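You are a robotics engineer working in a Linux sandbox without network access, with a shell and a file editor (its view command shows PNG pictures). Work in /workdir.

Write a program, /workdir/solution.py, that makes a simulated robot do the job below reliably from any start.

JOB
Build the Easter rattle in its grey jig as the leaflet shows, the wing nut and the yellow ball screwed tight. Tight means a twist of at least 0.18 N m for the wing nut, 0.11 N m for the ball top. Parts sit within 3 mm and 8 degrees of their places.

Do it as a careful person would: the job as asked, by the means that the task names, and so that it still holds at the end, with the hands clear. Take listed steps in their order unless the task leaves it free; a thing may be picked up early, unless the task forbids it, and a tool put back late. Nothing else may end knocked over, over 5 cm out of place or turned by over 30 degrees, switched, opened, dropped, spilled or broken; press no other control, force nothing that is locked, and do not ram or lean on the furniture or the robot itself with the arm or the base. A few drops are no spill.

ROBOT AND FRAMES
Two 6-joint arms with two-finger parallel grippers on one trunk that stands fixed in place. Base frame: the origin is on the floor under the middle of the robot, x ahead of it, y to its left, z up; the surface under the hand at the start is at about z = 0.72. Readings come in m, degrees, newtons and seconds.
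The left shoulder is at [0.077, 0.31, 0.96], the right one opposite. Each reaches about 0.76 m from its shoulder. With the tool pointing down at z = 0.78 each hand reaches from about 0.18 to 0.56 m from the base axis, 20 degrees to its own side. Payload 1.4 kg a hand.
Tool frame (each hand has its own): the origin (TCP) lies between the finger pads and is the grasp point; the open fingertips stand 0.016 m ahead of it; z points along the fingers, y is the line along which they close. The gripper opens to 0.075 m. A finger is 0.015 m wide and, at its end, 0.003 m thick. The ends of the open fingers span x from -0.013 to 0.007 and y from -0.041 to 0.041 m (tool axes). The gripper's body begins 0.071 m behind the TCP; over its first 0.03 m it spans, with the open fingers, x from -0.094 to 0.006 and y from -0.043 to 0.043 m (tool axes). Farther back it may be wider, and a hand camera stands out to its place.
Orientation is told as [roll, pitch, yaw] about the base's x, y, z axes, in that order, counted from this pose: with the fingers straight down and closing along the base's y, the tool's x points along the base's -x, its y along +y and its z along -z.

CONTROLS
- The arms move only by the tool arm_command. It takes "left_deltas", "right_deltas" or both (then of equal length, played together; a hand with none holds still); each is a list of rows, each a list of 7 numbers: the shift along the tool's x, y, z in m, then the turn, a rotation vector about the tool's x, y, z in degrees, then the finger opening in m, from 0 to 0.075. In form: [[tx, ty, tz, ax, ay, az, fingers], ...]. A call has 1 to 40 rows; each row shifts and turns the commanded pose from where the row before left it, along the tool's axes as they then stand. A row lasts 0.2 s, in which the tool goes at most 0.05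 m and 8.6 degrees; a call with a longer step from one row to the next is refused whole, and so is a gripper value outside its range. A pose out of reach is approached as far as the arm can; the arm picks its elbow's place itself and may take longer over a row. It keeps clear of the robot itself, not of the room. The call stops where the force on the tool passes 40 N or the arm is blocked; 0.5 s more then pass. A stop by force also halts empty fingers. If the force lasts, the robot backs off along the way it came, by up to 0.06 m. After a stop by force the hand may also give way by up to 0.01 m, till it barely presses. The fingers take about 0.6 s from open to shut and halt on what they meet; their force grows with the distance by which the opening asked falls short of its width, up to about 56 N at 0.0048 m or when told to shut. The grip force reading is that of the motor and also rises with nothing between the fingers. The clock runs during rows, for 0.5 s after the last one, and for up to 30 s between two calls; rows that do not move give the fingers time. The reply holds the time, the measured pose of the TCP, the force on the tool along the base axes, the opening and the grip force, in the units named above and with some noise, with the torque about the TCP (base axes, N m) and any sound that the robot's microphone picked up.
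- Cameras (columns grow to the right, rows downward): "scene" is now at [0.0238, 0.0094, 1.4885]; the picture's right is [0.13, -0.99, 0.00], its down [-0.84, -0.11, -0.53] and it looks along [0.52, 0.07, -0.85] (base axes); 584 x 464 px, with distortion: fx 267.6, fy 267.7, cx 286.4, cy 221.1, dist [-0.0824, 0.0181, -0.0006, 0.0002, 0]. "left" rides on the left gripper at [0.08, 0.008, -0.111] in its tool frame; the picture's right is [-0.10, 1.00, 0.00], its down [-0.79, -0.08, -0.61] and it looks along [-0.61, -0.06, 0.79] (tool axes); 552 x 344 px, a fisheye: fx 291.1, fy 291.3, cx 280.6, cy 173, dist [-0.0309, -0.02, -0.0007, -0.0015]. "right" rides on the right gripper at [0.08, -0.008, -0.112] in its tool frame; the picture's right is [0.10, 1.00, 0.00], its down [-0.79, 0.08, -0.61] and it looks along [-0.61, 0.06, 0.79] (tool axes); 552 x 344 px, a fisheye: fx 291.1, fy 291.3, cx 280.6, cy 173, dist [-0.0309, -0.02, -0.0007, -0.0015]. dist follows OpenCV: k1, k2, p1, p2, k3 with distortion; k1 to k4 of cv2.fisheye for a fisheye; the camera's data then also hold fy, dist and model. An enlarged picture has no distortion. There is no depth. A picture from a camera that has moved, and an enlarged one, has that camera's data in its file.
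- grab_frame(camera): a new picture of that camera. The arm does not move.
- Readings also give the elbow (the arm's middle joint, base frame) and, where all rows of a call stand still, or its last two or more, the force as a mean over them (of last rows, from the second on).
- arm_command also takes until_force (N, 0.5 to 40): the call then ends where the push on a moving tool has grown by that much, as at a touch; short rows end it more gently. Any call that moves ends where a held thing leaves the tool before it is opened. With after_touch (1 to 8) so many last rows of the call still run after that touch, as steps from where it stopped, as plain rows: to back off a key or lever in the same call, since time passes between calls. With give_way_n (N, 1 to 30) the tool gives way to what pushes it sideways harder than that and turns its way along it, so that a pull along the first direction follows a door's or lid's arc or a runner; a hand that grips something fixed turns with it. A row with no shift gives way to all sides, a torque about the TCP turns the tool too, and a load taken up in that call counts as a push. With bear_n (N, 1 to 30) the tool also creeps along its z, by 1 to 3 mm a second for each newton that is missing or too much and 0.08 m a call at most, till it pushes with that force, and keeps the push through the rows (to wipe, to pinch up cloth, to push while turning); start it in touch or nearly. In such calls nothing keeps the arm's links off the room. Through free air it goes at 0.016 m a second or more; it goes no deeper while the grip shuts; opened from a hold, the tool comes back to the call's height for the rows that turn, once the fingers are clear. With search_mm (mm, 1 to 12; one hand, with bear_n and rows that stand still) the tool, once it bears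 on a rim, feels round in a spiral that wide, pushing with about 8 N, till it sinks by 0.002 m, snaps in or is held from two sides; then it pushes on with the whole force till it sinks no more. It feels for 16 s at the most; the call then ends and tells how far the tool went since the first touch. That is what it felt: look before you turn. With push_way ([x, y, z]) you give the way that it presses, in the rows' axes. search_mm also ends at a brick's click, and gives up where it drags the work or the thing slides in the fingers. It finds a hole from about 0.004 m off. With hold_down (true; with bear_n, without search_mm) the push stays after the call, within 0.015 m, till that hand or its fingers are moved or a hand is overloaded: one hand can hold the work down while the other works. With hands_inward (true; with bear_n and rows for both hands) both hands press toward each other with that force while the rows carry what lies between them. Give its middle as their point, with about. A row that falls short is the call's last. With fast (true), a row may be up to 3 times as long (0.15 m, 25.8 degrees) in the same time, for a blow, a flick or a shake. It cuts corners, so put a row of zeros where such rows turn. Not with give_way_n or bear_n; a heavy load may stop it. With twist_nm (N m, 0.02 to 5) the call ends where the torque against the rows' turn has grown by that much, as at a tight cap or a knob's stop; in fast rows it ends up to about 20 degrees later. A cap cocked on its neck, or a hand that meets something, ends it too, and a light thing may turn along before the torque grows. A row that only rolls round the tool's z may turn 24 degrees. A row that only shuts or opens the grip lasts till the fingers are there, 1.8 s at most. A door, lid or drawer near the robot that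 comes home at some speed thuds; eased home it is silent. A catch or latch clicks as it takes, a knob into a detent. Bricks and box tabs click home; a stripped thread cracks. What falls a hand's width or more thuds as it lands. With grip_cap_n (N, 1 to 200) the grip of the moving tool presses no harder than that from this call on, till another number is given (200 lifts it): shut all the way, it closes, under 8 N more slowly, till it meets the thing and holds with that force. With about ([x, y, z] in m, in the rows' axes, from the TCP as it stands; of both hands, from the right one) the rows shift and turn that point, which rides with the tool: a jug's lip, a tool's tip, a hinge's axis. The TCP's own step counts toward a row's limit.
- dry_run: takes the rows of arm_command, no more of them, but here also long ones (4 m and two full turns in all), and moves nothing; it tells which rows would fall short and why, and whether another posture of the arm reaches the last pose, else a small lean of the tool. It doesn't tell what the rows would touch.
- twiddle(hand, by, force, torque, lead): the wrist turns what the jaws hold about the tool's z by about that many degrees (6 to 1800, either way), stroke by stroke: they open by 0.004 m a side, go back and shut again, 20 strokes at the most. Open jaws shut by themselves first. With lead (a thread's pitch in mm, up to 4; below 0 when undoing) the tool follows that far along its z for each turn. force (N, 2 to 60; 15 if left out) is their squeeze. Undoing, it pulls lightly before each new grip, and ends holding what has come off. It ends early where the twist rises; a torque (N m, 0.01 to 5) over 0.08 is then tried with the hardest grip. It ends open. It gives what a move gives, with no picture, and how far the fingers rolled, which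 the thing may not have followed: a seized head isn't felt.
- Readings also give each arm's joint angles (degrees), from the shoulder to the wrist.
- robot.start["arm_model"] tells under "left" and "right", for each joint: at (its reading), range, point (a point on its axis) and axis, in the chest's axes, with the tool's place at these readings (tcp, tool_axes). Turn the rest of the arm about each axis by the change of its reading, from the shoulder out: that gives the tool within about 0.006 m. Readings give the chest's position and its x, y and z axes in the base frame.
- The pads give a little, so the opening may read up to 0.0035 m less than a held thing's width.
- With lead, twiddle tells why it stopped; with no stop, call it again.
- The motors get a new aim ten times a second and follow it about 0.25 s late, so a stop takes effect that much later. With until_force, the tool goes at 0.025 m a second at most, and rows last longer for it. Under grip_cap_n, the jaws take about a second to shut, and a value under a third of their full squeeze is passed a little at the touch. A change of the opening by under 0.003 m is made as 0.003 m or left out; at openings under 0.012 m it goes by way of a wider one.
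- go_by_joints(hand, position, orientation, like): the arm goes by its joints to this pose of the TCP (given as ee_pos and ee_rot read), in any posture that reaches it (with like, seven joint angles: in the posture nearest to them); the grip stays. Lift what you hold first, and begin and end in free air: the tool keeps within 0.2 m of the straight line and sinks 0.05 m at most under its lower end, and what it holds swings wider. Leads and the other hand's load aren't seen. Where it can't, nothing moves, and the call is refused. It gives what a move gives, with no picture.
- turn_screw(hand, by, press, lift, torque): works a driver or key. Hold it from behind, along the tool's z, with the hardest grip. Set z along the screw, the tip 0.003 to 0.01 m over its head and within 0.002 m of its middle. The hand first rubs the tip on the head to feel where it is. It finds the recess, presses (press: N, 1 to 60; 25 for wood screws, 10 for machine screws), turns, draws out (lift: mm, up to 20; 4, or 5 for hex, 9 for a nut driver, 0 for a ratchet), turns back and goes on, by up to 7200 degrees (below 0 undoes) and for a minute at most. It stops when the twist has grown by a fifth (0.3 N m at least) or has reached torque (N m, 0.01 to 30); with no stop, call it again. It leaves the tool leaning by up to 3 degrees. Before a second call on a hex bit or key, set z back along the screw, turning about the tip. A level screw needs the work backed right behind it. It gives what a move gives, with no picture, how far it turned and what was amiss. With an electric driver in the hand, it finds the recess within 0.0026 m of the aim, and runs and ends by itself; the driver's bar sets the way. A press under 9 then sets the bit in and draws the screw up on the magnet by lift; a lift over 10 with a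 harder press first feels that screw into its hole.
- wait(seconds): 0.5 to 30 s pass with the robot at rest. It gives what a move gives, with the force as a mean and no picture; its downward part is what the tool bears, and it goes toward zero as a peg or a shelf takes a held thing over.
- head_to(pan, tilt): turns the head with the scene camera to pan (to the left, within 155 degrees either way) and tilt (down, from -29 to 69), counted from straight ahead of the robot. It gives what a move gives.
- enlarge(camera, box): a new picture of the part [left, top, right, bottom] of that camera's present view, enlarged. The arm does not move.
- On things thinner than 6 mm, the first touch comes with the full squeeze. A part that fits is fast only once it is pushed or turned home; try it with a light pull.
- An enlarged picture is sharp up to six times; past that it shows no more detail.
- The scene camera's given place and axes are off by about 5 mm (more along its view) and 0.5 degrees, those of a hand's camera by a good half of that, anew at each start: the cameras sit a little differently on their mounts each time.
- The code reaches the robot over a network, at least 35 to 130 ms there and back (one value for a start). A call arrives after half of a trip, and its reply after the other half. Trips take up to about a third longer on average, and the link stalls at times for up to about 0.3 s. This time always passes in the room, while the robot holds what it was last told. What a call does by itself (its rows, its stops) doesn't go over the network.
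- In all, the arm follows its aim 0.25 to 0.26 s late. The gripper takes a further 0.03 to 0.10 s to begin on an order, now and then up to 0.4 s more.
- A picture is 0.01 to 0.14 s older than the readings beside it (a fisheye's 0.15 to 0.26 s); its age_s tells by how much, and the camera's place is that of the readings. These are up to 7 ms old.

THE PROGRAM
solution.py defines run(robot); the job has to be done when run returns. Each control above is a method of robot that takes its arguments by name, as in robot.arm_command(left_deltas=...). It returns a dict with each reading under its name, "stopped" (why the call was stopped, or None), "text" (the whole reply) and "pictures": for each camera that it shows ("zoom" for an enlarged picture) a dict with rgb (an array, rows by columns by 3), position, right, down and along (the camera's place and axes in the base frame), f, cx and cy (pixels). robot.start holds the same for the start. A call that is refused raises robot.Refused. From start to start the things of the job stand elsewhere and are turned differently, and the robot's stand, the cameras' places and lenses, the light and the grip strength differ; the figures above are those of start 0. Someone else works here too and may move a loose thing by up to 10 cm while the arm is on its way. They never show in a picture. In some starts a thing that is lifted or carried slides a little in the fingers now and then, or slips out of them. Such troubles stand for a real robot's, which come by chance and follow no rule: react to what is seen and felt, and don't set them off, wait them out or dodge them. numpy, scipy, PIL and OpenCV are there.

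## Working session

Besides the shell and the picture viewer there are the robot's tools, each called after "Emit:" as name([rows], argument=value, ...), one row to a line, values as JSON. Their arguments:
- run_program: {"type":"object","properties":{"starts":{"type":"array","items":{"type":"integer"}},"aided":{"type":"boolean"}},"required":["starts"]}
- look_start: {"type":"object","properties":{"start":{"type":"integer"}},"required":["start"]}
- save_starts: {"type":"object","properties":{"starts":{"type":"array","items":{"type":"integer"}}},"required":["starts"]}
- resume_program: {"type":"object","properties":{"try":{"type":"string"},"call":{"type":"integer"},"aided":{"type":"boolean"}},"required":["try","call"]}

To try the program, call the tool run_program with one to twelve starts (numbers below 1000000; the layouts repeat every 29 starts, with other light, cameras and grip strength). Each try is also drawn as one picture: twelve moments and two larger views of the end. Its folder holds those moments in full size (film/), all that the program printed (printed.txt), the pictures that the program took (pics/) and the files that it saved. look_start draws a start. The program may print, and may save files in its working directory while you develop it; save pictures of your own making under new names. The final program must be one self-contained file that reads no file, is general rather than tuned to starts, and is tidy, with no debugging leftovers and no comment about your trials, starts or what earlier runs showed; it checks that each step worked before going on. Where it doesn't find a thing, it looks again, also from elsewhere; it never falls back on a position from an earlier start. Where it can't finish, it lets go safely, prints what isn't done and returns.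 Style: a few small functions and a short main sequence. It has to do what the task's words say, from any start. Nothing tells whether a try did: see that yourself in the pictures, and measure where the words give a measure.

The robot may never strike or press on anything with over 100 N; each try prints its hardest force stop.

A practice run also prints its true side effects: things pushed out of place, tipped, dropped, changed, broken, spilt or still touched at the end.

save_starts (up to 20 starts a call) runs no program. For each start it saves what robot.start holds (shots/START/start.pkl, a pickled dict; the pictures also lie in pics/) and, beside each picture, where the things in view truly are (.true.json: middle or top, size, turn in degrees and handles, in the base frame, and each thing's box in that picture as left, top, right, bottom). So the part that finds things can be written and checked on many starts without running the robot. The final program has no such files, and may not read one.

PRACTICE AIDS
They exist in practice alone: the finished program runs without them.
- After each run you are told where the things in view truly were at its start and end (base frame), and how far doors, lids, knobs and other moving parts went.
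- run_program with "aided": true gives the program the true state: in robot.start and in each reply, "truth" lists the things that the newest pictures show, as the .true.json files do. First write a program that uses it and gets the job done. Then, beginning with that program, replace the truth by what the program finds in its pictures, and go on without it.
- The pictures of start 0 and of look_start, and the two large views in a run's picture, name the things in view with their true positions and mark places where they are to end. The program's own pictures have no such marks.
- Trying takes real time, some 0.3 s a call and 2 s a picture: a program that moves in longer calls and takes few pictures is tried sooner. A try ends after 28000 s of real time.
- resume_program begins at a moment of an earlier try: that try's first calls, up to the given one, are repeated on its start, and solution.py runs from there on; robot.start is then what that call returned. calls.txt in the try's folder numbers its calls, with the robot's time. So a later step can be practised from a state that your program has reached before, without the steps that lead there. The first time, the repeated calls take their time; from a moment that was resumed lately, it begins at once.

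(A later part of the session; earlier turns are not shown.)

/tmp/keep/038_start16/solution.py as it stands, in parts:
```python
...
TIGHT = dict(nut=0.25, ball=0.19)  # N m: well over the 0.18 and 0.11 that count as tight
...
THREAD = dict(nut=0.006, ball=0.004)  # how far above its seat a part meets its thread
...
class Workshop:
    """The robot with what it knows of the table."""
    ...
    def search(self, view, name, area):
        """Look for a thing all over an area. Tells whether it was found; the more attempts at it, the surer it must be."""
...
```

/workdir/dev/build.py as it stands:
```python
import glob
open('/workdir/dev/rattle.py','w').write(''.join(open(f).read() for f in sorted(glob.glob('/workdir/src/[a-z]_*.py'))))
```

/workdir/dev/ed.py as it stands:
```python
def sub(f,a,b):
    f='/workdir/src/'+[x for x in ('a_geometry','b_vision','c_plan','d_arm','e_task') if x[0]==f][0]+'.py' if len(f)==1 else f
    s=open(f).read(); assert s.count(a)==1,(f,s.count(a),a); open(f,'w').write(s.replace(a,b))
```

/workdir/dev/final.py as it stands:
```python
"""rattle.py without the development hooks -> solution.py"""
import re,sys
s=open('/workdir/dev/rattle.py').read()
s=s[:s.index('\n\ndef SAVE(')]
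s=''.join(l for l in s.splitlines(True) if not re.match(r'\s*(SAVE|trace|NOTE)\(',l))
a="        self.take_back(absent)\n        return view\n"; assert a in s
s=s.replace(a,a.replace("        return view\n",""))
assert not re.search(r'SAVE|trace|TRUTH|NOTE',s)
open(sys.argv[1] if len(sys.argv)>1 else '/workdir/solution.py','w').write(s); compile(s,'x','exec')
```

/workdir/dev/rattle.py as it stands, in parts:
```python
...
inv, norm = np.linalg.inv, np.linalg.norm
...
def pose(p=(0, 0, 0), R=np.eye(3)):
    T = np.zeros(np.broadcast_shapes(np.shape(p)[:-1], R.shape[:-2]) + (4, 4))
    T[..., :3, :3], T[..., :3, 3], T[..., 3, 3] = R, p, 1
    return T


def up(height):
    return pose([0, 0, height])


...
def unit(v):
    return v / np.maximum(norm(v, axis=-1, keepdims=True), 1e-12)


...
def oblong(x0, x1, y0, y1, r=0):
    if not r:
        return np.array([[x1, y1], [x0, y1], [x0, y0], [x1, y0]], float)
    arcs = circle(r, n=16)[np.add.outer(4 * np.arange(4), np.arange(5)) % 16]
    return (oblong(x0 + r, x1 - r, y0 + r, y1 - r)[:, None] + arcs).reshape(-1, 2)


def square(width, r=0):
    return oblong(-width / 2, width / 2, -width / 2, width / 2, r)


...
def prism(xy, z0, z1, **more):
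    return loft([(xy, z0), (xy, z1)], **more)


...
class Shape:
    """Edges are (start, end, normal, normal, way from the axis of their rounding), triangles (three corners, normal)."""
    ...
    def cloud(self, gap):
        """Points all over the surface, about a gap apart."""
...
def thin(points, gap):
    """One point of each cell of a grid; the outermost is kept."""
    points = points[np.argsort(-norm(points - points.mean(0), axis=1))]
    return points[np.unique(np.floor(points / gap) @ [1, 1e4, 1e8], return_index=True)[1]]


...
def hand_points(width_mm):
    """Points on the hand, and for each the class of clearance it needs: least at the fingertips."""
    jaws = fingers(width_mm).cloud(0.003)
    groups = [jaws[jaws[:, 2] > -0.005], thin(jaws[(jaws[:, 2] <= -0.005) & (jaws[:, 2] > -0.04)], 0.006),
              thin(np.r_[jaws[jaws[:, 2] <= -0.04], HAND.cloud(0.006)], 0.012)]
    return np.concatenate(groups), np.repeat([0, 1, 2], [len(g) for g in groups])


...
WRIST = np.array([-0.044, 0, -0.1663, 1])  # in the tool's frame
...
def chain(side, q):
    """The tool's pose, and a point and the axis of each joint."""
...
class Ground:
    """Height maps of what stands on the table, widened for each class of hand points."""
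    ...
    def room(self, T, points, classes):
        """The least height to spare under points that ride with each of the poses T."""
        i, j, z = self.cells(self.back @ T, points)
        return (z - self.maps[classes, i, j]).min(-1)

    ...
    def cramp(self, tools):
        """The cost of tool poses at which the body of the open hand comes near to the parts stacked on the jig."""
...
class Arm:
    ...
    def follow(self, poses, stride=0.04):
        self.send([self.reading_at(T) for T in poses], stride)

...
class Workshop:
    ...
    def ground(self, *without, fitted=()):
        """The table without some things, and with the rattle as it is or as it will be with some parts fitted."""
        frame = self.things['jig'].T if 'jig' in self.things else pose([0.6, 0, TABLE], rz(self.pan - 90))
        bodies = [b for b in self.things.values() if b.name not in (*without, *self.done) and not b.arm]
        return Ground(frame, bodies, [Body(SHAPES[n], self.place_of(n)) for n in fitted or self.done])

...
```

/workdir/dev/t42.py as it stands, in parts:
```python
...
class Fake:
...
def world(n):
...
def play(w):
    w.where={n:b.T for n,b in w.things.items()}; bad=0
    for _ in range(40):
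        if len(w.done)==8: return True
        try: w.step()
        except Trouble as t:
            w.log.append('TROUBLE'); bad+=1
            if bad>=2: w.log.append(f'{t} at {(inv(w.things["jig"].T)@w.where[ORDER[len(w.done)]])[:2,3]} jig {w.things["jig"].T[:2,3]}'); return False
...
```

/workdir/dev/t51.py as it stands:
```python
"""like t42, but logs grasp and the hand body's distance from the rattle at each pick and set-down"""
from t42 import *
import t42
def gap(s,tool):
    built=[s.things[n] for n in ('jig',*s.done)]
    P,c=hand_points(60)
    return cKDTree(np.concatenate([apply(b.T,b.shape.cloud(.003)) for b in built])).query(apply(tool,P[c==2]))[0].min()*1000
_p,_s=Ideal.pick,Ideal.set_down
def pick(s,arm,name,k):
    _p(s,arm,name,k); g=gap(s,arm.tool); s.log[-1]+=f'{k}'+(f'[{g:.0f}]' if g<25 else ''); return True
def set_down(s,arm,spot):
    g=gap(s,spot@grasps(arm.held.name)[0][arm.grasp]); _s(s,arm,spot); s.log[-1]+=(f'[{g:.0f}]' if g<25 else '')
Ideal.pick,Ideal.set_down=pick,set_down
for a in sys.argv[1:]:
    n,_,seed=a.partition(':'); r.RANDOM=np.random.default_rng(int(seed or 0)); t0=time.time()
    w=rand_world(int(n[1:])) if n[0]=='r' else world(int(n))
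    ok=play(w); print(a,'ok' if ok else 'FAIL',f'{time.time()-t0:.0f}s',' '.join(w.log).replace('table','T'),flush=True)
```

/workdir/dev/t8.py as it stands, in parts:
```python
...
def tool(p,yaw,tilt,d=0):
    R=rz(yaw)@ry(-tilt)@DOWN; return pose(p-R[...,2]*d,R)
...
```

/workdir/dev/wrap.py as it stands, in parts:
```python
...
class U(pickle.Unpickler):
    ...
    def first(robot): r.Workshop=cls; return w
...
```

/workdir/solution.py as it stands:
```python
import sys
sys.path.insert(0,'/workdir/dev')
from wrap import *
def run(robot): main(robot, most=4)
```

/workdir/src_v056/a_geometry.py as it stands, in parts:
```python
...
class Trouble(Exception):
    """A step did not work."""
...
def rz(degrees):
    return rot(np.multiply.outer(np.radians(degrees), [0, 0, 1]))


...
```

View /tmp/m.png

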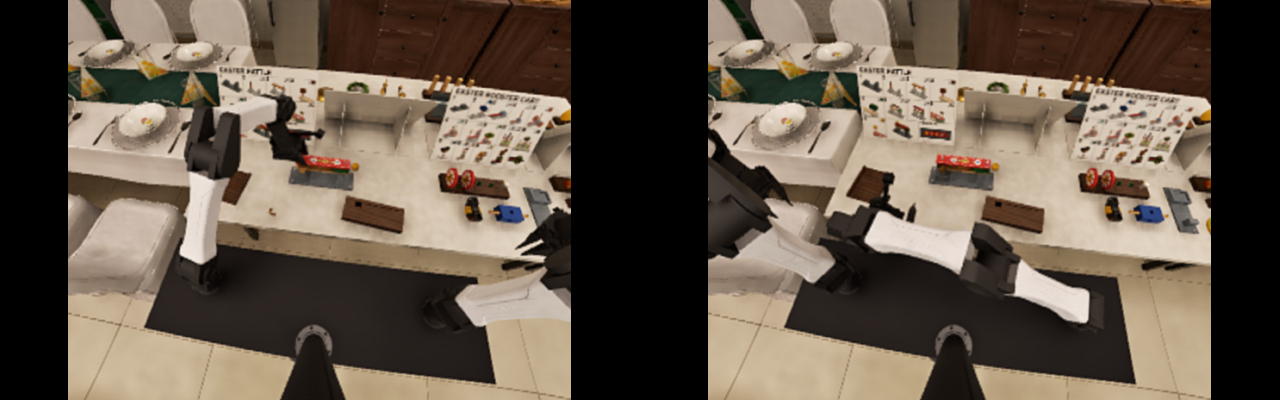

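```bash
cd /workdir/dev; export PYTHONPATH=.:$PYTHONPATH OMP_NUM_THREADS=1 OPENBLAS_NUM_THREADS=1
python - <<'E'
from ed import sub
sub('a',"FOREARM_SHAPE = Shape(prism(square(70), 0, 290))\n","FOREARM_SHAPE = Shape(prism(square(70), 0, 290))\nWRIST_MOTOR = Shape(prism(oblong(30, 100, -35, 35), -33, 0))  # its lower half, in the frame of the wrist's link\n")
sub('a','''def slack(side, T):''','''def wrist_link(side, tools):
    """For each tool pose, the pose of the link that bears the hand: x runs along the fifth joint's axis."""
    centre = tools[:, :3] @ WRIST
    y = unit(np.cross([0, 0, 1], centre - [0.06, 0, 0] - np.outer(side, [0, 0.3, 0])))
    x = unit(np.cross(tools[:, :3, 2], y))
    return pose(centre, np.stack([x, y, np.cross(x, y)], -1))


def slack(side, T):''')
sub('c','''    def cramp(self, tools):
        """The cost of tool poses at which the body of the open hand comes near to the parts stacked on the jig."""
        if not self.stack:
            return 0
        (points, classes), T = hand_points(60), self.back @ tools
        body = points[classes == 2] @ T[:, :3, :3].swapaxes(1, 2) + T[:, None, :3, 3]
        gaps = norm(body - body.clip(np.min(self.stack, 0), np.max(self.stack, 0)), axis=-1)
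        return 5 * np.exp(-gaps.min(-1) / 0.007)
''','''    def cramp(self, side, tools):
        """The cost of tool poses at which the wrist meets something, or the open hand nears the parts on the jig."""
        cost = np.where(self.room(wrist_link(side, tools), thin(WRIST_MOTOR.cloud(0.006), 0.012), 2) > 0, 0, np.inf)
        if self.stack:
            (points, classes), T = hand_points(60), self.back @ tools
            body = points[classes == 2] @ T[:, :3, :3].swapaxes(1, 2) + T[:, None, :3, 3]
            gaps = norm(body - body.clip(np.min(self.stack, 0), np.max(self.stack, 0)), axis=-1)
            cost += 5 * np.exp(-gaps.min(-1) / 0.007)
        return cost
''')
sub('c',"[cost + ground.cramp(spots @ tools[np.int32(k)]) for cost, _, k in (first.T, second.T)]","[cost + ground.cramp(side, spots @ tools[np.int32(k)]) for cost, side, k in (first.T, second.T)]")
sub('e','''        for cost in fetch.values():
            cost[np.isfinite(cost)] += ground.cramp(T @''','''        for side, cost in fetch.items():
            cost[np.isfinite(cost)] += ground.cramp(side, T @''')
sub('e','''            arm.go(up(height) @ tool, max(height / 2, 0.005))
''','''            arm.go(up(height) @ tool, max(height / 2, 0.005))
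            if 'leant on' in arm.reply['text']:
                self.tried[name] += [k] * 3
                return arm.go(up(0.03) @ arm.tool)
''')
sub('e','''Tells whether it did; it does not where a near look speaks against the grasp."""''','''Tells whether it did; it does not where a near look or a touch speaks against it."""''')
sub('e','''            arm.follow([tool(a) for a in np.linspace(angle - turned, ready, 13)])
''','''            arm.skim([tool(a) for a in np.linspace(angle - turned, ready, 13)])
''')
sub('d','''    def go(self, T, stride=0.02):''','''    def skim(self, poses):
        """Pass through poses close over the work. Where a fingertip catches on an edge, return and pass higher."""
        self.follow(poses)
        if norm((self.aim - self.read)[:3, 3]) > 0.012:
            self.follow([*poses[::-1], *up(0.012) @ np.array(poses[:1] * 2 + poses), poses[-1]])

    def go(self, T, stride=0.02):''')
E
python build.py; python - <<'E'
from rattle import *
q=np.radians([27,51,93,56,98,-20]); 
for s in (1,-1):
    T,p,a=chain(s,q); L=wrist_link(s,T[None])[0]; print(abs(L[:3,3]-p[4]).max().round(4),(L[:3,0]@a[4]*s).round(3),(L[:3,2]@unit(p[3]-p[4])).round(3))
print(Ground(np.eye(4),[]).cramp(1,np.zeros((0,4,4))))
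E
time python t51.py $(seq 0 28) > /tmp/new3.txt; cat /tmp/new3.txt | sed -E 's/ [a-z]+:[lr][0-9]+( |$)/ \1/g; s/ [a-z]+:[lr][0-9]+( |$)/ \1/g; s/  +/ . /g'; for f in old new2 new3; do grep -o '>T' /tmp/$f.txt | wc -l; done
```

```text
0.0 1.0 1.0
0.0 1.0 1.0
[]
0 ok 19s nut:l741>T . plain:l1261>T . cog:l255[21] . reed:r950>T . nut:r23>T . 
1 ok 7s . nut:l23>T . 
2 ok 11s ball:r2909[10]>T . nut:l95>T . 
3 ok 10s . reed:r951>T . painted:l1478>T . nut:l97>T . 
4 ok 10s . block:l894[23]>T . painted:l1383>T . nut:l97>T . 
5 ok 12s cog:l1181[16]>T . plain:l2893>T . reed:r951>T . nut:l23>T . 
6 ok 12s nut:l927[11]>T . block:l400>T . nut:r97>T . 
7 ok 6s . nut:l20>T . ball:r748[6]
8 ok 9s ball:l403[13]>T . nut:l97>T . 
9 ok 10s nut:l98[9]>T . plain:l1217>T . block:r323>T . 
10 ok 9s nut:l97[4]>T . plain:l1834>T . ball:l1328[15]
11 ok 11s nut:l9[6]>T . plain:l1347[11]>T . nut:l23>T . 
12 ok 9s plain:l3009[6]>T . block:l321>T . painted:l1382>T . nut:l23>T . 
13 ok 10s nut:r1926[9]>T . plain:r514>T(slack 2) plain:r1261[15] cog:r401[24] . painted:r3007[23] nut:r97>T . 
14 ok 9s nut:l22[4]>T . plain:l1218[16]>T . 
15 ok 10s . plain:l1044[15] . block:r321>T . painted:l1383>T . nut:l97>T . 
16 ok 12s . plain:l1349>T . block:r691>T . reed:r951>T . nut:l97>T . 
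17 ok 6s . cog:l116[18] . nut:l23>T . 
18 ok 10s block:r468[10]>T . nut:l23>T . 
19 ok 12s nut:r2175[5]>T . plain:l1216>T . block:l400>T . painted:l1331>T . 
20 ok 9s block:l317[12]>T nut:l97>T . ball:r1121>T 
21 ok 8s . block:l399>T . nut:l97>T . ball:r260[24]
22 ok 10s nut:l578[14]>T . reed:r951>T . painted:l1480>T . nut:r97>T nut:r31[21] 
23 ok 10s nut:l11[12]>T . block:r320>T . nut:r97>T . 
24 ok 8s . cog:l608[14] . nut:r97>T . ball:l1407[8]
25 ok 10s nut:l97>T[19] . plain:l841>T . block:r1036>T . painted:l1382>T . ball:l404[18]
26 ok 8s . block:l103[20] reed:r679>T . nut:l23>T . ball:l604[21]
27 ok 17s block:l1500[12]>T nut:l157[11]>T . plain:l1349>T . reed:r951>T . painted:l1383>T . nut:l22>T nut:r30[23] 
28 ok 13s block:l896>T nut:l163[10]>T . reed:r952>T . 
82
80
82
real	4m54.642s
user	4m36.048s
sys	0m18.473s
```

```bash
cd /workdir/dev; export PYTHONPATH=.:$PYTHONPATH OMP_NUM_THREADS=1 OPENBLAS_NUM_THREADS=1
sed -n 1,22p ../src/a_geometry.py
python - <<'E'
from ed import sub
sub('e','''            if 'leant on' in arm.reply['text']:
                self.tried[name] += [k] * 3
                return arm.go(up(0.03) @ arm.tool)
''','')
sub('e','''where a near look or a touch speaks against it."""''','''where a near look speaks against the grasp."""''')
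sub('a',"import itertools\n","import itertools\nimport re\n")
sub('d',"BERTH = pose(","LEANING = re.compile(r'leant on .* \\d\\d+ N')  # how the robot tells that an arm leans on something with 10 N or more\nBERTH = pose(")
sub('d','''        rows.append([0] * 6 + [self.opening])
''','''        rows.append([0] * 6 + [self.opening])
        leant = LEANING.search(self.reply['text'])
''')
sub('d','''was stopped: {self.reply['stopped']}")
''','''was stopped: {self.reply['stopped']}")
        if LEANING.search(self.reply['text']) and not leant:
            raise Trouble(f'the {self.name} arm leant on something')
''')
E
python build.py; python - <<'E' 2>&1 | tail -20
from t42 import *
F=Fake(7); print(type(F.start.get('text')))
print([bool(LEANING.search(t)) for t in ('the left forearm leant on something, up to 4 N\nhardest press of base, trunk or arm so far: 33 N','the left forearm leant on something, up to 14 N')])
calls=[]
def cmd(**a): calls.append(len(a['left_deltas'])); return dict(F.start,stopped=None)
F.arm_command=cmd
w=Workshop(F); a=w.arms[1]
a.skim([up(.03)@a.tool@pose(R=rz(t)) for t in np.linspace(0,90,13)]); print(calls)
# layout 13: what does the wrist meet at good stopovers?
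for seed in range(4):
    r.RANDOM=np.random.default_rng(seed); w=world(13); ok=play(w); print(ok,[l for l in w.log if '>' in l or '(' in l])
E
python final.py; cd ..; python -c "import solution"; awk 'length>130' solution.py | wc -l; wc -l solution.py; python -m pyflakes solution.py 2>/dev/null | head -5; python -c "
print([n%29 for n in (1805,1840,1861,1887,1938,1943,1975,2017,2051,2082,2114)])"
```

```text
"""Build the Easter rattle in its jig with two arms.

Every part has an edge model. The head camera finds the parts, the hand cameras
measure them and the arms' own errors, and a planner picks a grasp that reaches
both the part and its place, by way of the table where one grasp cannot.
"""
import contextlib
import functools
import itertools

import cv2
import numpy as np
from scipy.linalg import block_diag
from scipy.optimize import linprog
from scipy.spatial import cKDTree
from scipy.spatial.transform import Rotation

TABLE = 0.72
inv, norm = np.linalg.inv, np.linalg.norm


class Trouble(Exception):
<class 'str'>
[False, True]
[14, 30]
True ['nut:r>table', 'plain:r>table(slack 2)', 'nut:r>table']
True ['nut:r>table', 'plain:r>table', 'nut:r>table']
True ['nut:r>table', 'plain:r>table', 'nut:r>table']
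True ['nut:r>table', 'plain:r>table', 'plain:r>table', 'nut:r>table']
1
1823 solution.py
[7, 13, 5, 2, 24, 0, 3, 16, 21, 23, 26]
```

```bash
cd /workdir/dev; export PYTHONPATH=.:$PYTHONPATH
python - <<'E'
from ed import sub
sub('e',"arm.opening, ready, left, felt = 0.05, first - 25, THREAD[name], 0","arm.opening, ready, left, felt, misses = 0.05, first - 25, THREAD[name], 0, 0")
sub('e','''            if felt >= TIGHT[name]:
                break
''','''            misses = 0 if turned else misses + 1
            if felt >= TIGHT[name] or misses > 5:
                break
''')
E
python build.py; python final.py; cd ..; awk 'length>130 {print FILENAME": "FNR": "length}' solution.py; python -c "import solution"; cp solution.py dev/final_v057.py; cp -r src src_v057; rm -rf runs/056_*/pics runs/056_*/ov; sed -n '/def screw/,/is tight at/p' solution.py | tail -22; du -sh /workdir
```

```text
solution.py: 214: 136
        self.on_stud(name, self.inspect(arm, name), yaw(part.T))
        arm.go(tool(ready))
        for _ in range(60):
            height = self.inspect(arm, name)
            grips = yaw(part.T) + np.array([0, 188 - first + last])
            angle = first - min((first - grips) % 180) if name == 'nut' else ready
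            arm.go(tool(angle))
            arm.settle(tool(angle), 0.002)
            arm.set_jaws(0)
            bit = 2 if felt > SNUG else 6 if min(left, height) < 0.002 else 30
            turned, felt = self.stroke(arm, name, angle - last, bit) if arm.width > 0.009 else (0, 0)
            left = min(left, height) - turned / 360 * PITCH
            self.on_stud(name, height - turned / 360 * PITCH, yaw(part.T) - turned, 8 if turned else 40)
            arm.set_jaws(0.05)
            misses = 0 if turned else misses + 1
            if felt >= TIGHT[name] or misses > 5:
                break
            arm.skim([tool(a) for a in np.linspace(angle - turned, ready, 13)])
        arm.go(up(0.03) @ arm.tool, 0.008)
        if felt < TIGHT[name] or height > 0.002:
            raise Trouble(f'the {name} does not get tight on its seat')
        print(f'The {name} is tight at {felt:.2f} N m.')
956M	/workdir
```

Emit:
run_program(starts=[1622,1805,1840,1861,1887,1938,1943,1975,2017,2051,2082,2114])

```text
start 1622: the program ran to its end; ended at 1702 s after 1472 calls; force stops 0; side effects: none; picture: runs/057_start1622/film.png
truly, at the start (base frame, m): rattle handle middle [0.446, -0.161, 0.789], turned -88.0 degrees; plain cheek middle [0.623, 0.227, 0.757], turned -161.0 degrees; cog wheel middle [0.389, 0.229, 0.732], turned 25.0 degrees; slotted end block middle [0.677, -0.008, 0.733], turned 111.0 degrees; wooden reed middle [0.459, -0.255, 0.753], turned -88.0 degrees; painted cheek middle [0.512, 0.314, 0.738], turned -121.0 degrees; wing nut middle [0.504, -0.058, 0.727], turned 71.0 degrees; ball top middle [0.451, 0.088, 0.734], turned 130.0 degrees; rattle parts block middle [0.428, -0.221, 0.735], turned -88.0 degrees; cheek rest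 middle [0.55, 0.29, 0.727], turned -121.0 degrees
truly, at the end (base frame, m): rattle handle middle [0.565, 0.07, 0.791], turned -2.0 degrees; plain cheek middle [0.565, -0.008, 0.827], turned -90.0 degrees; cog wheel middle [0.565, 0.07, 0.82], turned -3.0 degrees; slotted end block middle [0.565, -0.078, 0.821], turned -91.0 degrees; wooden reed middle [0.566, -0.011, 0.82], turned -91.0 degrees; painted cheek middle [0.565, -0.008, 0.837], turned -90.0 degrees; wing nut middle [0.566, -0.094, 0.85], turned -124.0 degrees; ball top middle [0.565, 0.07, 0.857], turned -167.0 degrees; rooster body middle [0.487, -0.595, 0.746], turned -90.0 degrees; rattle parts block middle [0.428, -0.221, 0.735], turned -88.0 degrees; axle block middle [0.49, -0.74, 0.741], turned -90.0 degrees; cart wheel middle [0.61, -0.52, 0.769], turned -90.0 degrees
The nut is tight at 0.25 N m.
The ball is tight at 0.24 N m.
The rattle is built.

start 1805: the program ran to its end; ended at 1373 s after 1324 calls; force stops 0; side effects: none; picture: runs/057_start1805/film.png
truly, at the start (base frame, m): rattle handle middle [0.405, -0.107, 0.789], turned -97.0 degrees; plain cheek middle [0.54, 0.39, 0.756], turned 27.0 degrees; cog wheel middle [0.379, -0.002, 0.732], turned 46.0 degrees; slotted end block middle [0.483, 0.271, 0.733], turned 2.0 degrees; wooden reed middle [0.402, -0.202, 0.753], turned -97.0 degrees; painted cheek middle [0.387, 0.42, 0.738], turned -99.0 degrees; wing nut middle [0.338, 0.211, 0.727], turned 41.0 degrees; ball top middle [0.586, -0.09, 0.734], turned 65.0 degrees; rattle parts block middle [0.377, -0.164, 0.735], turned -97.0 degrees; cheek rest middle [0.431, 0.413, 0.727], turned -99.0 degrees
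truly, at the end (base frame, m): rattle handle middle [0.515, 0.12, 0.791], turned -92.0 degrees; plain cheek middle [0.515, 0.042, 0.827], turned -90.0 degrees; cog wheel middle [0.515, 0.12, 0.82], turned 87.0 degrees; slotted end block middle [0.515, -0.029, 0.821], turned -90.0 degrees; wooden reed middle [0.516, 0.038, 0.82], turned -90.0 degrees; painted cheek middle [0.515, 0.042, 0.837], turned -90.0 degrees; wing nut middle [0.515, -0.044, 0.85], turned -15.0 degrees; ball top middle [0.515, 0.12, 0.857], turned -12.0 degrees; rooster body middle [0.437, -0.545, 0.746], turned -90.0 degrees; cheek rest middle [0.433, 0.411, 0.727], turned -99.0 degrees; axle block middle [0.44, -0.69, 0.741], turned -90.0 degrees; cart wheel middle [0.56, -0.47, 0.769], turned -90.0 degrees; cart wheel middle [0.56, -0.535, 0.769], turned -90.0 degrees; linchpin middle [0.56, -0.595, 0.746], turned -90.0 degrees; wheel parts block middle [0.56, -0.585, 0.731], turned -90.0 degrees; rattle parts block middle [0.377, -0.164, 0.735], turned -97.0 degrees
The nut is tight at 0.26 N m.
The ball is tight at 0.25 N m.
The rattle is built.

start 1840: the program ran to its end; ended at 79 s after 128 calls; force stops 0; side effects: none; picture: runs/057_start1840/film.png
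truly, at the start (base frame, m): rattle handle middle [0.295, -0.379, 0.789], turned -107.0 degrees; plain cheek middle [0.721, -0.124, 0.761], turned 14.0 degrees; cog wheel middle [0.493, -0.161, 0.732], turned -151.0 degrees; slotted end block middle [0.477, -0.433, 0.733], turned -122.0 degrees; wooden reed middle [0.278, -0.473, 0.753], turned -107.0 degrees; painted cheek middle [0.664, -0.012, 0.738], turned -129.0 degrees; wing nut middle [0.527, -0.35, 0.727], turned 104.0 degrees; ball top middle [0.362, -0.216, 0.734], turned 89.0 degrees; rattle parts block middle [0.259, -0.431, 0.735], turned -107.0 degrees; cart wheel middle [0.205, -0.658, 0.769], turned -135.0 degrees; rooster body middle [0.065, -0.623, 0.746], turned -135.0 degrees
truly, at the end (base frame, m): rattle handle middle [0.295, -0.379, 0.789], turned -107.0 degrees; plain cheek middle [0.721, -0.124, 0.761], turned 14.0 degrees; cog wheel middle [0.493, -0.161, 0.732], turned -151.0 degrees; slotted end block middle [0.477, -0.433, 0.733], turned -122.0 degrees; wooden reed middle [0.278, -0.473, 0.753], turned -107.0 degrees; painted cheek middle [0.664, -0.012, 0.738], turned -129.0 degrees; wing nut middle [0.527, -0.35, 0.727], turned 104.0 degrees; ball top middle [0.362, -0.216, 0.734], turned 89.0 degrees; cart wheel middle [0.205, -0.658, 0.769], turned -135.0 degrees; rooster body middle [0.065, -0.623, 0.746], turned -135.0 degrees; cart wheel middle [0.159, -0.704, 0.769], turned -135.0 degrees; rattle parts block middle [0.259, -0.431, 0.735], turned -107.0 degrees; linchpin middle [0.117, -0.746, 0.746], turned -135.0 degrees; wheel parts block middle [0.124, -0.739, 0.731], turned -135.0 degrees; axle block middle [-0.035, -0.728, 0.741], turned -135.0 degrees; rooster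 cart leaflet middle [0.247, -0.925, 0.853], turned -135.0 degrees
Trouble: the jig was not found
Trouble: the jig was not found
Trouble: the jig was not found
Trouble: the jig was not found
Trouble: the jig was not found
Trouble: the jig was not found
Trouble: the jig was not found
Trouble: the jig was not found
Trouble: the jig was not found
Trouble: the jig was not found
Trouble: the jig was not found
Trouble: the jig was not found
Trouble: the jig was not found
Trouble: the jig was not found
Trouble: the jig was not found
Trouble: the jig was not found
Trouble: the jig was not found
Trouble: the jig was not found
Trouble: the jig was not found
Trouble: the jig was not found
Trouble: the jig was not found
Trouble: the jig was not found
Trouble: the jig was not found
Trouble: the jig was not found
Trouble: the jig was not found
Trouble: the jig was not found
Trouble: the jig was not found
Trouble: the jig was not found
Trouble: the jig was not found
Trouble: the jig was not found
Trouble: the jig was not found
Trouble: the jig was not found
Trouble: the jig was not found
Trouble: the jig was not found
Trouble: the jig was not found
Trouble: the jig was not found
Trouble: the jig was not found
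Trouble: the jig was not found
Trouble: the jig was not found
Trouble: the jig was not found
Trouble: the jig was not found
Trouble: the jig was not found
Trouble: the jig was not found
Trouble: the jig was not found
Trouble: the jig was not found
Trouble: the jig was not found
Trouble: the jig was not found
Trouble: the jig was not found
Trouble: the jig was not found
Trouble: the jig was not found
Trouble: the jig was not found
Trouble: the jig was not found
Trouble: the jig was not found
Trouble: the jig was not found
Trouble: the jig was not found
Trouble: the jig was not found
Trouble: the jig was not found
Trouble: the jig was not found
Trouble: the jig was not found
Trouble: the jig was not found
Not done: handle, plain, cog, block, reed, painted, nut, ball

start 1861: the program ran to its end; ended at 1617 s after 1532 calls; force stops 0; side effects: none; picture: runs/057_start1861/film.png
truly, at the start (base frame, m): rattle handle middle [0.531, -0.101, 0.789], turned -124.0 degrees; plain cheek middle [0.561, 0.439, 0.761], turned 105.0 degrees; cog wheel middle [0.63, 0.073, 0.732], turned 38.0 degrees; slotted end block middle [0.384, 0.269, 0.733], turned 174.0 degrees; wooden reed middle [0.486, -0.185, 0.753], turned -124.0 degrees; painted cheek middle [0.478, 0.535, 0.738], turned -116.0 degrees; wing nut middle [0.344, 0.399, 0.727], turned 28.0 degrees; ball top middle [0.371, 0.043, 0.734], turned -132.0 degrees; rattle parts block middle [0.481, -0.139, 0.735], turned -124.0 degrees; cart wheel middle [0.56, -0.37, 0.769], turned -90.0 degrees; rooster body middle [0.437, -0.445, 0.746], turned -90.0 degrees; cheek rest middle [0.518, 0.516, 0.727], turned -116.0 degrees
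truly, at the end (base frame, m): rattle handle middle [0.515, 0.22, 0.791], turned -92.0 degrees; plain cheek middle [0.515, 0.142, 0.827], turned -90.0 degrees; cog wheel middle [0.515, 0.22, 0.82], turned 87.0 degrees; slotted end block middle [0.515, 0.071, 0.821], turned -90.0 degrees; wooden reed middle [0.515, 0.138, 0.82], turned -90.0 degrees; painted cheek middle [0.515, 0.142, 0.837], turned -90.0 degrees; wing nut middle [0.515, 0.056, 0.85], turned -6.0 degrees; ball top middle [0.515, 0.22, 0.857], turned -107.0 degrees; rooster body middle [0.437, -0.445, 0.746], turned -90.0 degrees; axle block middle [0.44, -0.59, 0.741], turned -90.0 degrees; cart wheel middle [0.56, -0.435, 0.769], turned -90.0 degrees; linchpin middle [0.56, -0.495, 0.746], turned -90.0 degrees; linchpin middle [0.56, -0.545, 0.746], turned -90.0 degrees; cart wheel middle [0.56, -0.37, 0.769], turned -90.0 degrees; drawbar grip middle [0.56, -0.595, 0.755], turned -90.0 degrees; wheel parts block middle [0.56, -0.485, 0.731], turned -90.0 degrees
The nut is tight at 0.25 N m.
The ball is tight at 0.27 N m.
The rattle is built.

start 1887: the program ran to its end; ended at 1490 s after 1438 calls; force stops 0; side effects: none; picture: runs/057_start1887/film.png
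truly, at the start (base frame, m): rattle handle middle [0.379, -0.185, 0.789], turned -84.0 degrees; plain cheek middle [0.576, 0.224, 0.756], turned -47.0 degrees; cog wheel middle [0.335, 0.093, 0.732], turned 11.0 degrees; slotted end block middle [0.348, -0.05, 0.733], turned 142.0 degrees; wooden reed middle [0.4, -0.278, 0.753], turned -84.0 degrees; painted cheek middle [0.428, 0.202, 0.738], turned -83.0 degrees; wing nut middle [0.333, 0.219, 0.727], turned -117.0 degrees; ball top middle [0.617, -0.058, 0.734], turned 3.0 degrees; rattle parts block middle [0.366, -0.247, 0.735], turned -84.0 degrees; cheek rest middle [0.473, 0.208, 0.727], turned -83.0 degrees
truly, at the end (base frame, m): rattle handle middle [0.515, 0.07, 0.791], turned -2.0 degrees; plain cheek middle [0.515, -0.008, 0.827], turned -90.0 degrees; cog wheel middle [0.515, 0.07, 0.82], turned -3.0 degrees; slotted end block middle [0.515, -0.079, 0.821], turned -90.0 degrees; wooden reed middle [0.516, -0.012, 0.82], turned 89.0 degrees; painted cheek middle [0.515, -0.008, 0.837], turned -90.0 degrees; wing nut middle [0.515, -0.094, 0.85], turned 9.0 degrees; ball top middle [0.515, 0.07, 0.857], turned -43.0 degrees; rooster body middle [0.437, -0.595, 0.746], turned -90.0 degrees; rattle parts block middle [0.366, -0.246, 0.735], turned -84.0 degrees; axle block middle [0.44, -0.74, 0.741], turned -90.0 degrees; cart wheel middle [0.56, -0.52, 0.769], turned -90.0 degrees; cart wheel middle [0.56, -0.585, 0.769], turned -90.0 degrees; linchpin middle [0.56, -0.645, 0.746], turned -90.0 degrees; wheel parts block middle [0.56, -0.635, 0.731], turned -90.0 degrees; linchpin middle [0.56, -0.695, 0.746], turned -90.0 degrees
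The nut is tight at 0.27 N m.
The ball is tight at 0.27 N m.
The rattle is built.

start 1938: the program ran to its end; ended at 1517 s after 1364 calls; force stops 0; side effects: none; picture: runs/057_start1938/film.png
truly, at the start (base frame, m): rattle handle middle [0.552, -0.168, 0.789], turned -76.0 degrees; plain cheek middle [0.504, 0.548, 0.758], turned 97.0 degrees; cog wheel middle [0.559, 0.258, 0.732], turned 61.0 degrees; slotted end block middle [0.413, 0.092, 0.733], turned -23.0 degrees; wooden reed middle [0.584, -0.257, 0.753], turned -76.0 degrees; painted cheek middle [0.417, 0.457, 0.738], turned -84.0 degrees; wing nut middle [0.327, 0.116, 0.727], turned 40.0 degrees; ball top middle [0.423, 0.005, 0.734], turned 48.0 degrees; rattle parts block middle [0.547, -0.231, 0.735], turned -76.0 degrees; cheek rest middle [0.461, 0.461, 0.727], turned -84.0 degrees
truly, at the end (base frame, m): rattle handle middle [0.515, 0.17, 0.791], turned -92.0 degrees; plain cheek middle [0.515, 0.092, 0.827], turned -90.0 degrees; cog wheel middle [0.515, 0.17, 0.82], turned 87.0 degrees; slotted end block middle [0.515, 0.022, 0.821], turned -90.0 degrees; wooden reed middle [0.515, 0.089, 0.82], turned 90.0 degrees; painted cheek middle [0.515, 0.092, 0.837], turned -90.0 degrees; wing nut middle [0.515, 0.006, 0.85], turned 82.0 degrees; ball top middle [0.515, 0.17, 0.857], turned 71.0 degrees; rooster body middle [0.437, -0.495, 0.746], turned -90.0 degrees; axle block middle [0.44, -0.64, 0.741], turned -90.0 degrees; cheek rest middle [0.464, 0.459, 0.727], turned -85.0 degrees; cart wheel middle [0.56, -0.485, 0.769], turned -90.0 degrees; cart wheel middle [0.56, -0.42, 0.769], turned -90.0 degrees; linchpin middle [0.56, -0.545, 0.746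], turned -90.0 degrees; linchpin middle [0.56, -0.595, 0.746], turned -90.0 degrees; wheel parts block middle [0.56, -0.535, 0.731], turned -90.0 degrees
The nut is tight at 0.25 N m.
The ball is tight at 0.25 N m.
The rattle is built.

start 1943: the program ran to its end; ended at 1692 s after 1522 calls; force stops 0; side effects: none; picture: runs/057_start1943/film.png
truly, at the start (base frame, m): rattle handle middle [0.563, -0.235, 0.789], turned -117.0 degrees; plain cheek middle [0.488, 0.42, 0.751], turned -146.0 degrees; cog wheel middle [0.453, 0.203, 0.732], turned -121.0 degrees; slotted end block middle [0.401, 0.065, 0.733], turned -40.0 degrees; wooden reed middle [0.528, -0.324, 0.753], turned -117.0 degrees; painted cheek middle [0.343, 0.388, 0.738], turned -89.0 degrees; wing nut middle [0.573, 0.175, 0.727], turned -139.0 degrees; ball top middle [0.323, 0.212, 0.734], turned 169.0 degrees; cheek rest middle [0.388, 0.389, 0.727], turned -89.0 degrees; rattle parts block middle [0.518, -0.279, 0.735], turned -117.0 degrees; cart wheel middle [0.56, -0.47, 0.769], turned -90.0 degrees; rooster body middle [0.437, -0.545, 0.746], turned -90.0 degrees; cart wheel middle [0.56, -0.535, 0.769], turned -90.0 degrees
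truly, at the end (base frame, m): rattle handle middle [0.515, 0.12, 0.791], turned -92.0 degrees; plain cheek middle [0.515, 0.042, 0.827], turned -90.0 degrees; cog wheel middle [0.515, 0.12, 0.82], turned 177.0 degrees; slotted end block middle [0.515, -0.029, 0.821], turned -90.0 degrees; wooden reed middle [0.516, 0.038, 0.82], turned -90.0 degrees; painted cheek middle [0.515, 0.042, 0.837], turned -90.0 degrees; wing nut middle [0.515, -0.044, 0.85], turned 172.0 degrees; ball top middle [0.515, 0.12, 0.857], turned -131.0 degrees; rooster body middle [0.437, -0.545, 0.746], turned -90.0 degrees; cheek rest middle [0.392, 0.386, 0.727], turned -90.0 degrees; axle block middle [0.44, -0.69, 0.741], turned -90.0 degrees; cart wheel middle [0.56, -0.47, 0.769], turned -90.0 degrees; cart wheel middle [0.56, -0.535, 0.769], turned -90.0 degrees; linchpin middle [0.56, -0.595, 0.746], turned -90.0 degrees; wheel parts block middle [0.56, -0.585, 0.731], turned -90.0 degrees; linchpin middle [0.56, -0.645, 0.746], turned -90.0 degrees
The nut is tight at 0.26 N m.
The ball is tight at 0.28 N m.
The rattle is built.

start 1975: the program ran to its end; ended at 1418 s after 1332 calls; force stops 0; side effects: none; picture: runs/057_start1975/film.png
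truly, at the start (base frame, m): rattle handle middle [0.478, -0.137, 0.789], turned -98.0 degrees; plain cheek middle [0.608, 0.489, 0.756], turned -5.0 degrees; cog wheel middle [0.452, -0.032, 0.732], turned 155.0 degrees; slotted end block middle [0.576, -0.135, 0.733], turned -135.0 degrees; wooden reed middle [0.474, -0.233, 0.753], turned -98.0 degrees; painted cheek middle [0.464, 0.487, 0.738], turned -105.0 degrees; wing nut middle [0.399, 0.284, 0.727], turned -45.0 degrees; ball top middle [0.433, 0.074, 0.734], turned 53.0 degrees; rattle parts block middle [0.449, -0.194, 0.735], turned -98.0 degrees; cheek rest middle [0.507, 0.476, 0.727], turned -105.0 degrees
truly, at the end (base frame, m): rattle handle middle [0.565, 0.17, 0.791], turned -92.0 degrees; plain cheek middle [0.565, 0.092, 0.827], turned -90.0 degrees; cog wheel middle [0.565, 0.17, 0.82], turned -92.0 degrees; slotted end block middle [0.565, 0.022, 0.821], turned -91.0 degrees; wooden reed middle [0.566, 0.089, 0.82], turned -90.0 degrees; painted cheek middle [0.565, 0.092, 0.837], turned -90.0 degrees; wing nut middle [0.566, 0.006, 0.85], turned -179.0 degrees; ball top middle [0.565, 0.17, 0.857], turned 96.0 degrees; rooster body middle [0.487, -0.495, 0.746], turned -90.0 degrees; axle block middle [0.49, -0.64, 0.741], turned -90.0 degrees; cheek rest middle [0.507, 0.476, 0.727], turned -105.0 degrees; cart wheel middle [0.61, -0.485, 0.769], turned -90.0 degrees; rattle parts block middle [0.448, -0.193, 0.735], turned -98.0 degrees; cart wheel middle [0.61, -0.42, 0.769], turned -90.0 degrees; linchpin middle [0.61, -0.545, 0.746], turned -90.0 degrees; linchpin middle [0.61, -0.595, 0.746], turned -90.0 degrees
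The nut is tight at 0.26 N m.
The ball is tight at 0.20 N m.
The rattle is built.

start 2017: the program ran to its end; ended at 1746 s after 1536 calls; force stops 0; side effects: none; picture: runs/057_start2017/film.png
truly, at the start (base frame, m): rattle handle middle [0.52, -0.184, 0.789], turned -89.0 degrees; plain cheek middle [0.563, 0.234, 0.76], turned 130.0 degrees; cog wheel middle [0.402, 0.093, 0.732], turned -99.0 degrees; slotted end block middle [0.682, -0.21, 0.733], turned -160.0 degrees; wooden reed middle [0.531, -0.279, 0.753], turned -89.0 degrees; painted cheek middle [0.446, 0.259, 0.738], turned -83.0 degrees; wing nut middle [0.373, 0.351, 0.727], turned -28.0 degrees; ball top middle [0.419, -0.096, 0.734], turned -42.0 degrees; rooster body middle [0.487, -0.545, 0.746], turned -90.0 degrees; cheek rest middle [0.491, 0.264, 0.727], turned -83.0 degrees; rattle parts block middle [0.501, -0.245, 0.735], turned -89.0 degrees; axle block middle [0.49, -0.69, 0.741], turned -90.0 degrees; cart wheel middle [0.61, -0.47, 0.769], turned -90.0 degrees; cart wheel middle [0.61, -0.535, 0.769], turned -90.0 degrees; wheel parts block middle [0.61, -0.585, 0.731], turned -90.0 degrees
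truly, at the end (base frame, m): rattle handle middle [0.565, 0.12, 0.791], turned -92.0 degrees; plain cheek middle [0.565, 0.042, 0.827], turned -90.0 degrees; cog wheel middle [0.565, 0.12, 0.82], turned -93.0 degrees; slotted end block middle [0.565, -0.028, 0.821], turned -91.0 degrees; wooden reed middle [0.565, 0.04, 0.82], turned 90.0 degrees; painted cheek middle [0.565, 0.041, 0.837], turned -90.0 degrees; wing nut middle [0.565, -0.044, 0.85], turned -165.0 degrees; ball top middle [0.565, 0.12, 0.857], turned -6.0 degrees; rooster body middle [0.487, -0.545, 0.746], turned -90.0 degrees; axle block middle [0.49, -0.69, 0.741], turned -90.0 degrees; cheek rest middle [0.491, 0.264, 0.727], turned -83.0 degrees; cart wheel middle [0.61, -0.535, 0.769], turned -90.0 degrees
The nut is tight at 0.27 N m.
The ball is tight at 0.22 N m.
The rattle is built.

start 2051: the program ran to its end; ended at 1499 s after 1390 calls; force stops 0; side effects: none; picture: runs/057_start2051/film.png
truly, at the start (base frame, m): rattle handle middle [0.484, -0.199, 0.789], turned -88.0 degrees; plain cheek middle [0.507, 0.389, 0.754], turned 29.0 degrees; cog wheel middle [0.404, 0.086, 0.732], turned 170.0 degrees; slotted end block middle [0.35, 0.226, 0.733], turned 94.0 degrees; wooden reed middle [0.498, -0.294, 0.753], turned -88.0 degrees; painted cheek middle [0.374, 0.415, 0.738], turned -115.0 degrees; wing nut middle [0.476, 0.25, 0.727], turned -122.0 degrees; ball top middle [0.55, -0.11, 0.734], turned -9.0 degrees; cheek rest middle [0.415, 0.396, 0.727], turned -115.0 degrees; rattle parts block middle [0.467, -0.26, 0.735], turned -88.0 degrees
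truly, at the end (base frame, m): rattle handle middle [0.515, 0.12, 0.791], turned -92.0 degrees; plain cheek middle [0.515, 0.042, 0.827], turned -90.0 degrees; cog wheel middle [0.515, 0.12, 0.82], turned -93.0 degrees; slotted end block middle [0.515, -0.028, 0.821], turned -90.0 degrees; wooden reed middle [0.515, 0.039, 0.82], turned 90.0 degrees; painted cheek middle [0.515, 0.042, 0.837], turned -90.0 degrees; wing nut middle [0.515, -0.044, 0.85], turned 9.0 degrees; ball top middle [0.515, 0.12, 0.857], turned -53.0 degrees; rooster body middle [0.437, -0.545, 0.746], turned -90.0 degrees; cheek rest middle [0.416, 0.392, 0.727], turned -117.0 degrees; axle block middle [0.44, -0.69, 0.741], turned -90.0 degrees; cart wheel middle [0.56, -0.47, 0.769], turned -90.0 degrees; cart wheel middle [0.56, -0.535, 0.769], turned -90.0 degrees; linchpin middle [0.56, -0.595, 0.746], turned -90.0 degrees; rattle parts block middle [0.466, -0.26, 0.735], turned -88.0 degrees; wheel parts block middle [0.56, -0.585, 0.731], turned -90.0 degrees
The nut is tight at 0.25 N m.
The ball is tight at 0.24 N m.
The rattle is built.

start 2082: the program ran to its end; ended at 1516 s after 1411 calls; force stops 0; side effects: none; picture: runs/057_start2082/film.png
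truly, at the start (base frame, m): rattle handle middle [0.426, -0.163, 0.789], turned -74.0 degrees; plain cheek middle [0.505, 0.372, 0.747], turned -85.0 degrees; cog wheel middle [0.421, 0.013, 0.732], turned -142.0 degrees; slotted end block middle [0.585, -0.139, 0.733], turned 49.0 degrees; wooden reed middle [0.462, -0.252, 0.753], turned -74.0 degrees; painted cheek middle [0.353, 0.371, 0.738], turned -74.0 degrees; wing nut middle [0.613, 0.065, 0.727], turned 41.0 degrees; ball top middle [0.445, 0.227, 0.734], turned -92.0 degrees; cheek rest middle [0.397, 0.383, 0.727], turned -74.0 degrees; rattle parts block middle [0.424, -0.227, 0.735], turned -74.0 degrees
truly, at the end (base frame, m): rattle handle middle [0.515, 0.12, 0.791], turned -92.0 degrees; plain cheek middle [0.515, 0.042, 0.827], turned -90.0 degrees; cog wheel middle [0.515, 0.12, 0.82], turned 177.0 degrees; slotted end block middle [0.515, -0.029, 0.821], turned -90.0 degrees; painted cheek middle [0.515, 0.042, 0.837], turned -90.0 degrees; wing nut middle [0.515, -0.044, 0.85], turned -140.0 degrees; ball top middle [0.515, 0.12, 0.857], turned 143.0 degrees; rooster body middle [0.437, -0.545, 0.746], turned -90.0 degrees; cheek rest middle [0.391, 0.384, 0.727], turned -75.0 degrees; axle block middle [0.44, -0.69, 0.741], turned -90.0 degrees; cart wheel middle [0.56, -0.47, 0.769], turned -90.0 degrees; cart wheel middle [0.56, -0.535, 0.769], turned -90.0 degrees; rattle parts block middle [0.423, -0.227, 0.735], turned -74.0 degrees; linchpin middle [0.56, -0.595, 0.746], turned -90.0 degrees; wheel parts block middle [0.56, -0.585, 0.731], turned -90.0 degrees; linchpin middle [0.56, -0.645, 0.746], turned -90.0 degrees
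The nut is tight at 0.30 N m.
The ball is tight at 0.31 N m.
The rattle is built.

start 2114: the program ran to its end; ended at 1800 s after 1599 calls; force stops 0; side effects: none; picture: runs/057_start2114/film.png
truly, at the start (base frame, m): rattle handle middle [0.557, -0.108, 0.789], turned -92.0 degrees; plain cheek middle [0.33, 0.395, 0.747], turned -87.0 degrees; cog wheel middle [0.344, 0.141, 0.732], turned -177.0 degrees; slotted end block middle [0.414, 0.186, 0.733], turned 88.0 degrees; wooden reed middle [0.564, -0.204, 0.753], turned -92.0 degrees; painted cheek middle [0.504, 0.479, 0.738], turned -115.0 degrees; wing nut middle [0.41, 0.348, 0.727], turned -165.0 degrees; ball top middle [0.632, 0.16, 0.734], turned -29.0 degrees; rattle parts block middle [0.535, -0.168, 0.735], turned -92.0 degrees; cart wheel middle [0.56, -0.37, 0.769], turned -90.0 degrees; cheek rest middle [0.545, 0.46, 0.727], turned -115.0 degrees; rooster body middle [0.437, -0.445, 0.746], turned -90.0 degrees
truly, at the end (base frame, m): rattle handle middle [0.515, 0.22, 0.791], turned -92.0 degrees; plain cheek middle [0.515, 0.142, 0.827], turned -90.0 degrees; cog wheel middle [0.515, 0.22, 0.82], turned -94.0 degrees; slotted end block middle [0.514, 0.072, 0.821], turned -90.0 degrees; wooden reed middle [0.514, 0.139, 0.82], turned 90.0 degrees; painted cheek middle [0.515, 0.142, 0.837], turned -90.0 degrees; wing nut middle [0.515, 0.056, 0.85], turned -3.0 degrees; ball top middle [0.515, 0.22, 0.857], turned -40.0 degrees; rooster body middle [0.437, -0.445, 0.746], turned -90.0 degrees; axle block middle [0.44, -0.59, 0.741], turned -90.0 degrees; cart wheel middle [0.56, -0.435, 0.769], turned -90.0 degrees; linchpin middle [0.56, -0.495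, 0.746], turned -90.0 degrees; linchpin middle [0.56, -0.545, 0.746], turned -90.0 degrees; cart wheel middle [0.56, -0.37, 0.769], turned -90.0 degrees; drawbar grip middle [0.56, -0.595, 0.755], turned -90.0 degrees; wheel parts block middle [0.56, -0.485, 0.731], turned -90.0 degrees
Trouble: the painted does not go into its place
The nut is tight at 0.26 N m.
The ball is tight at 0.24 N m.
The rattle is built.
```

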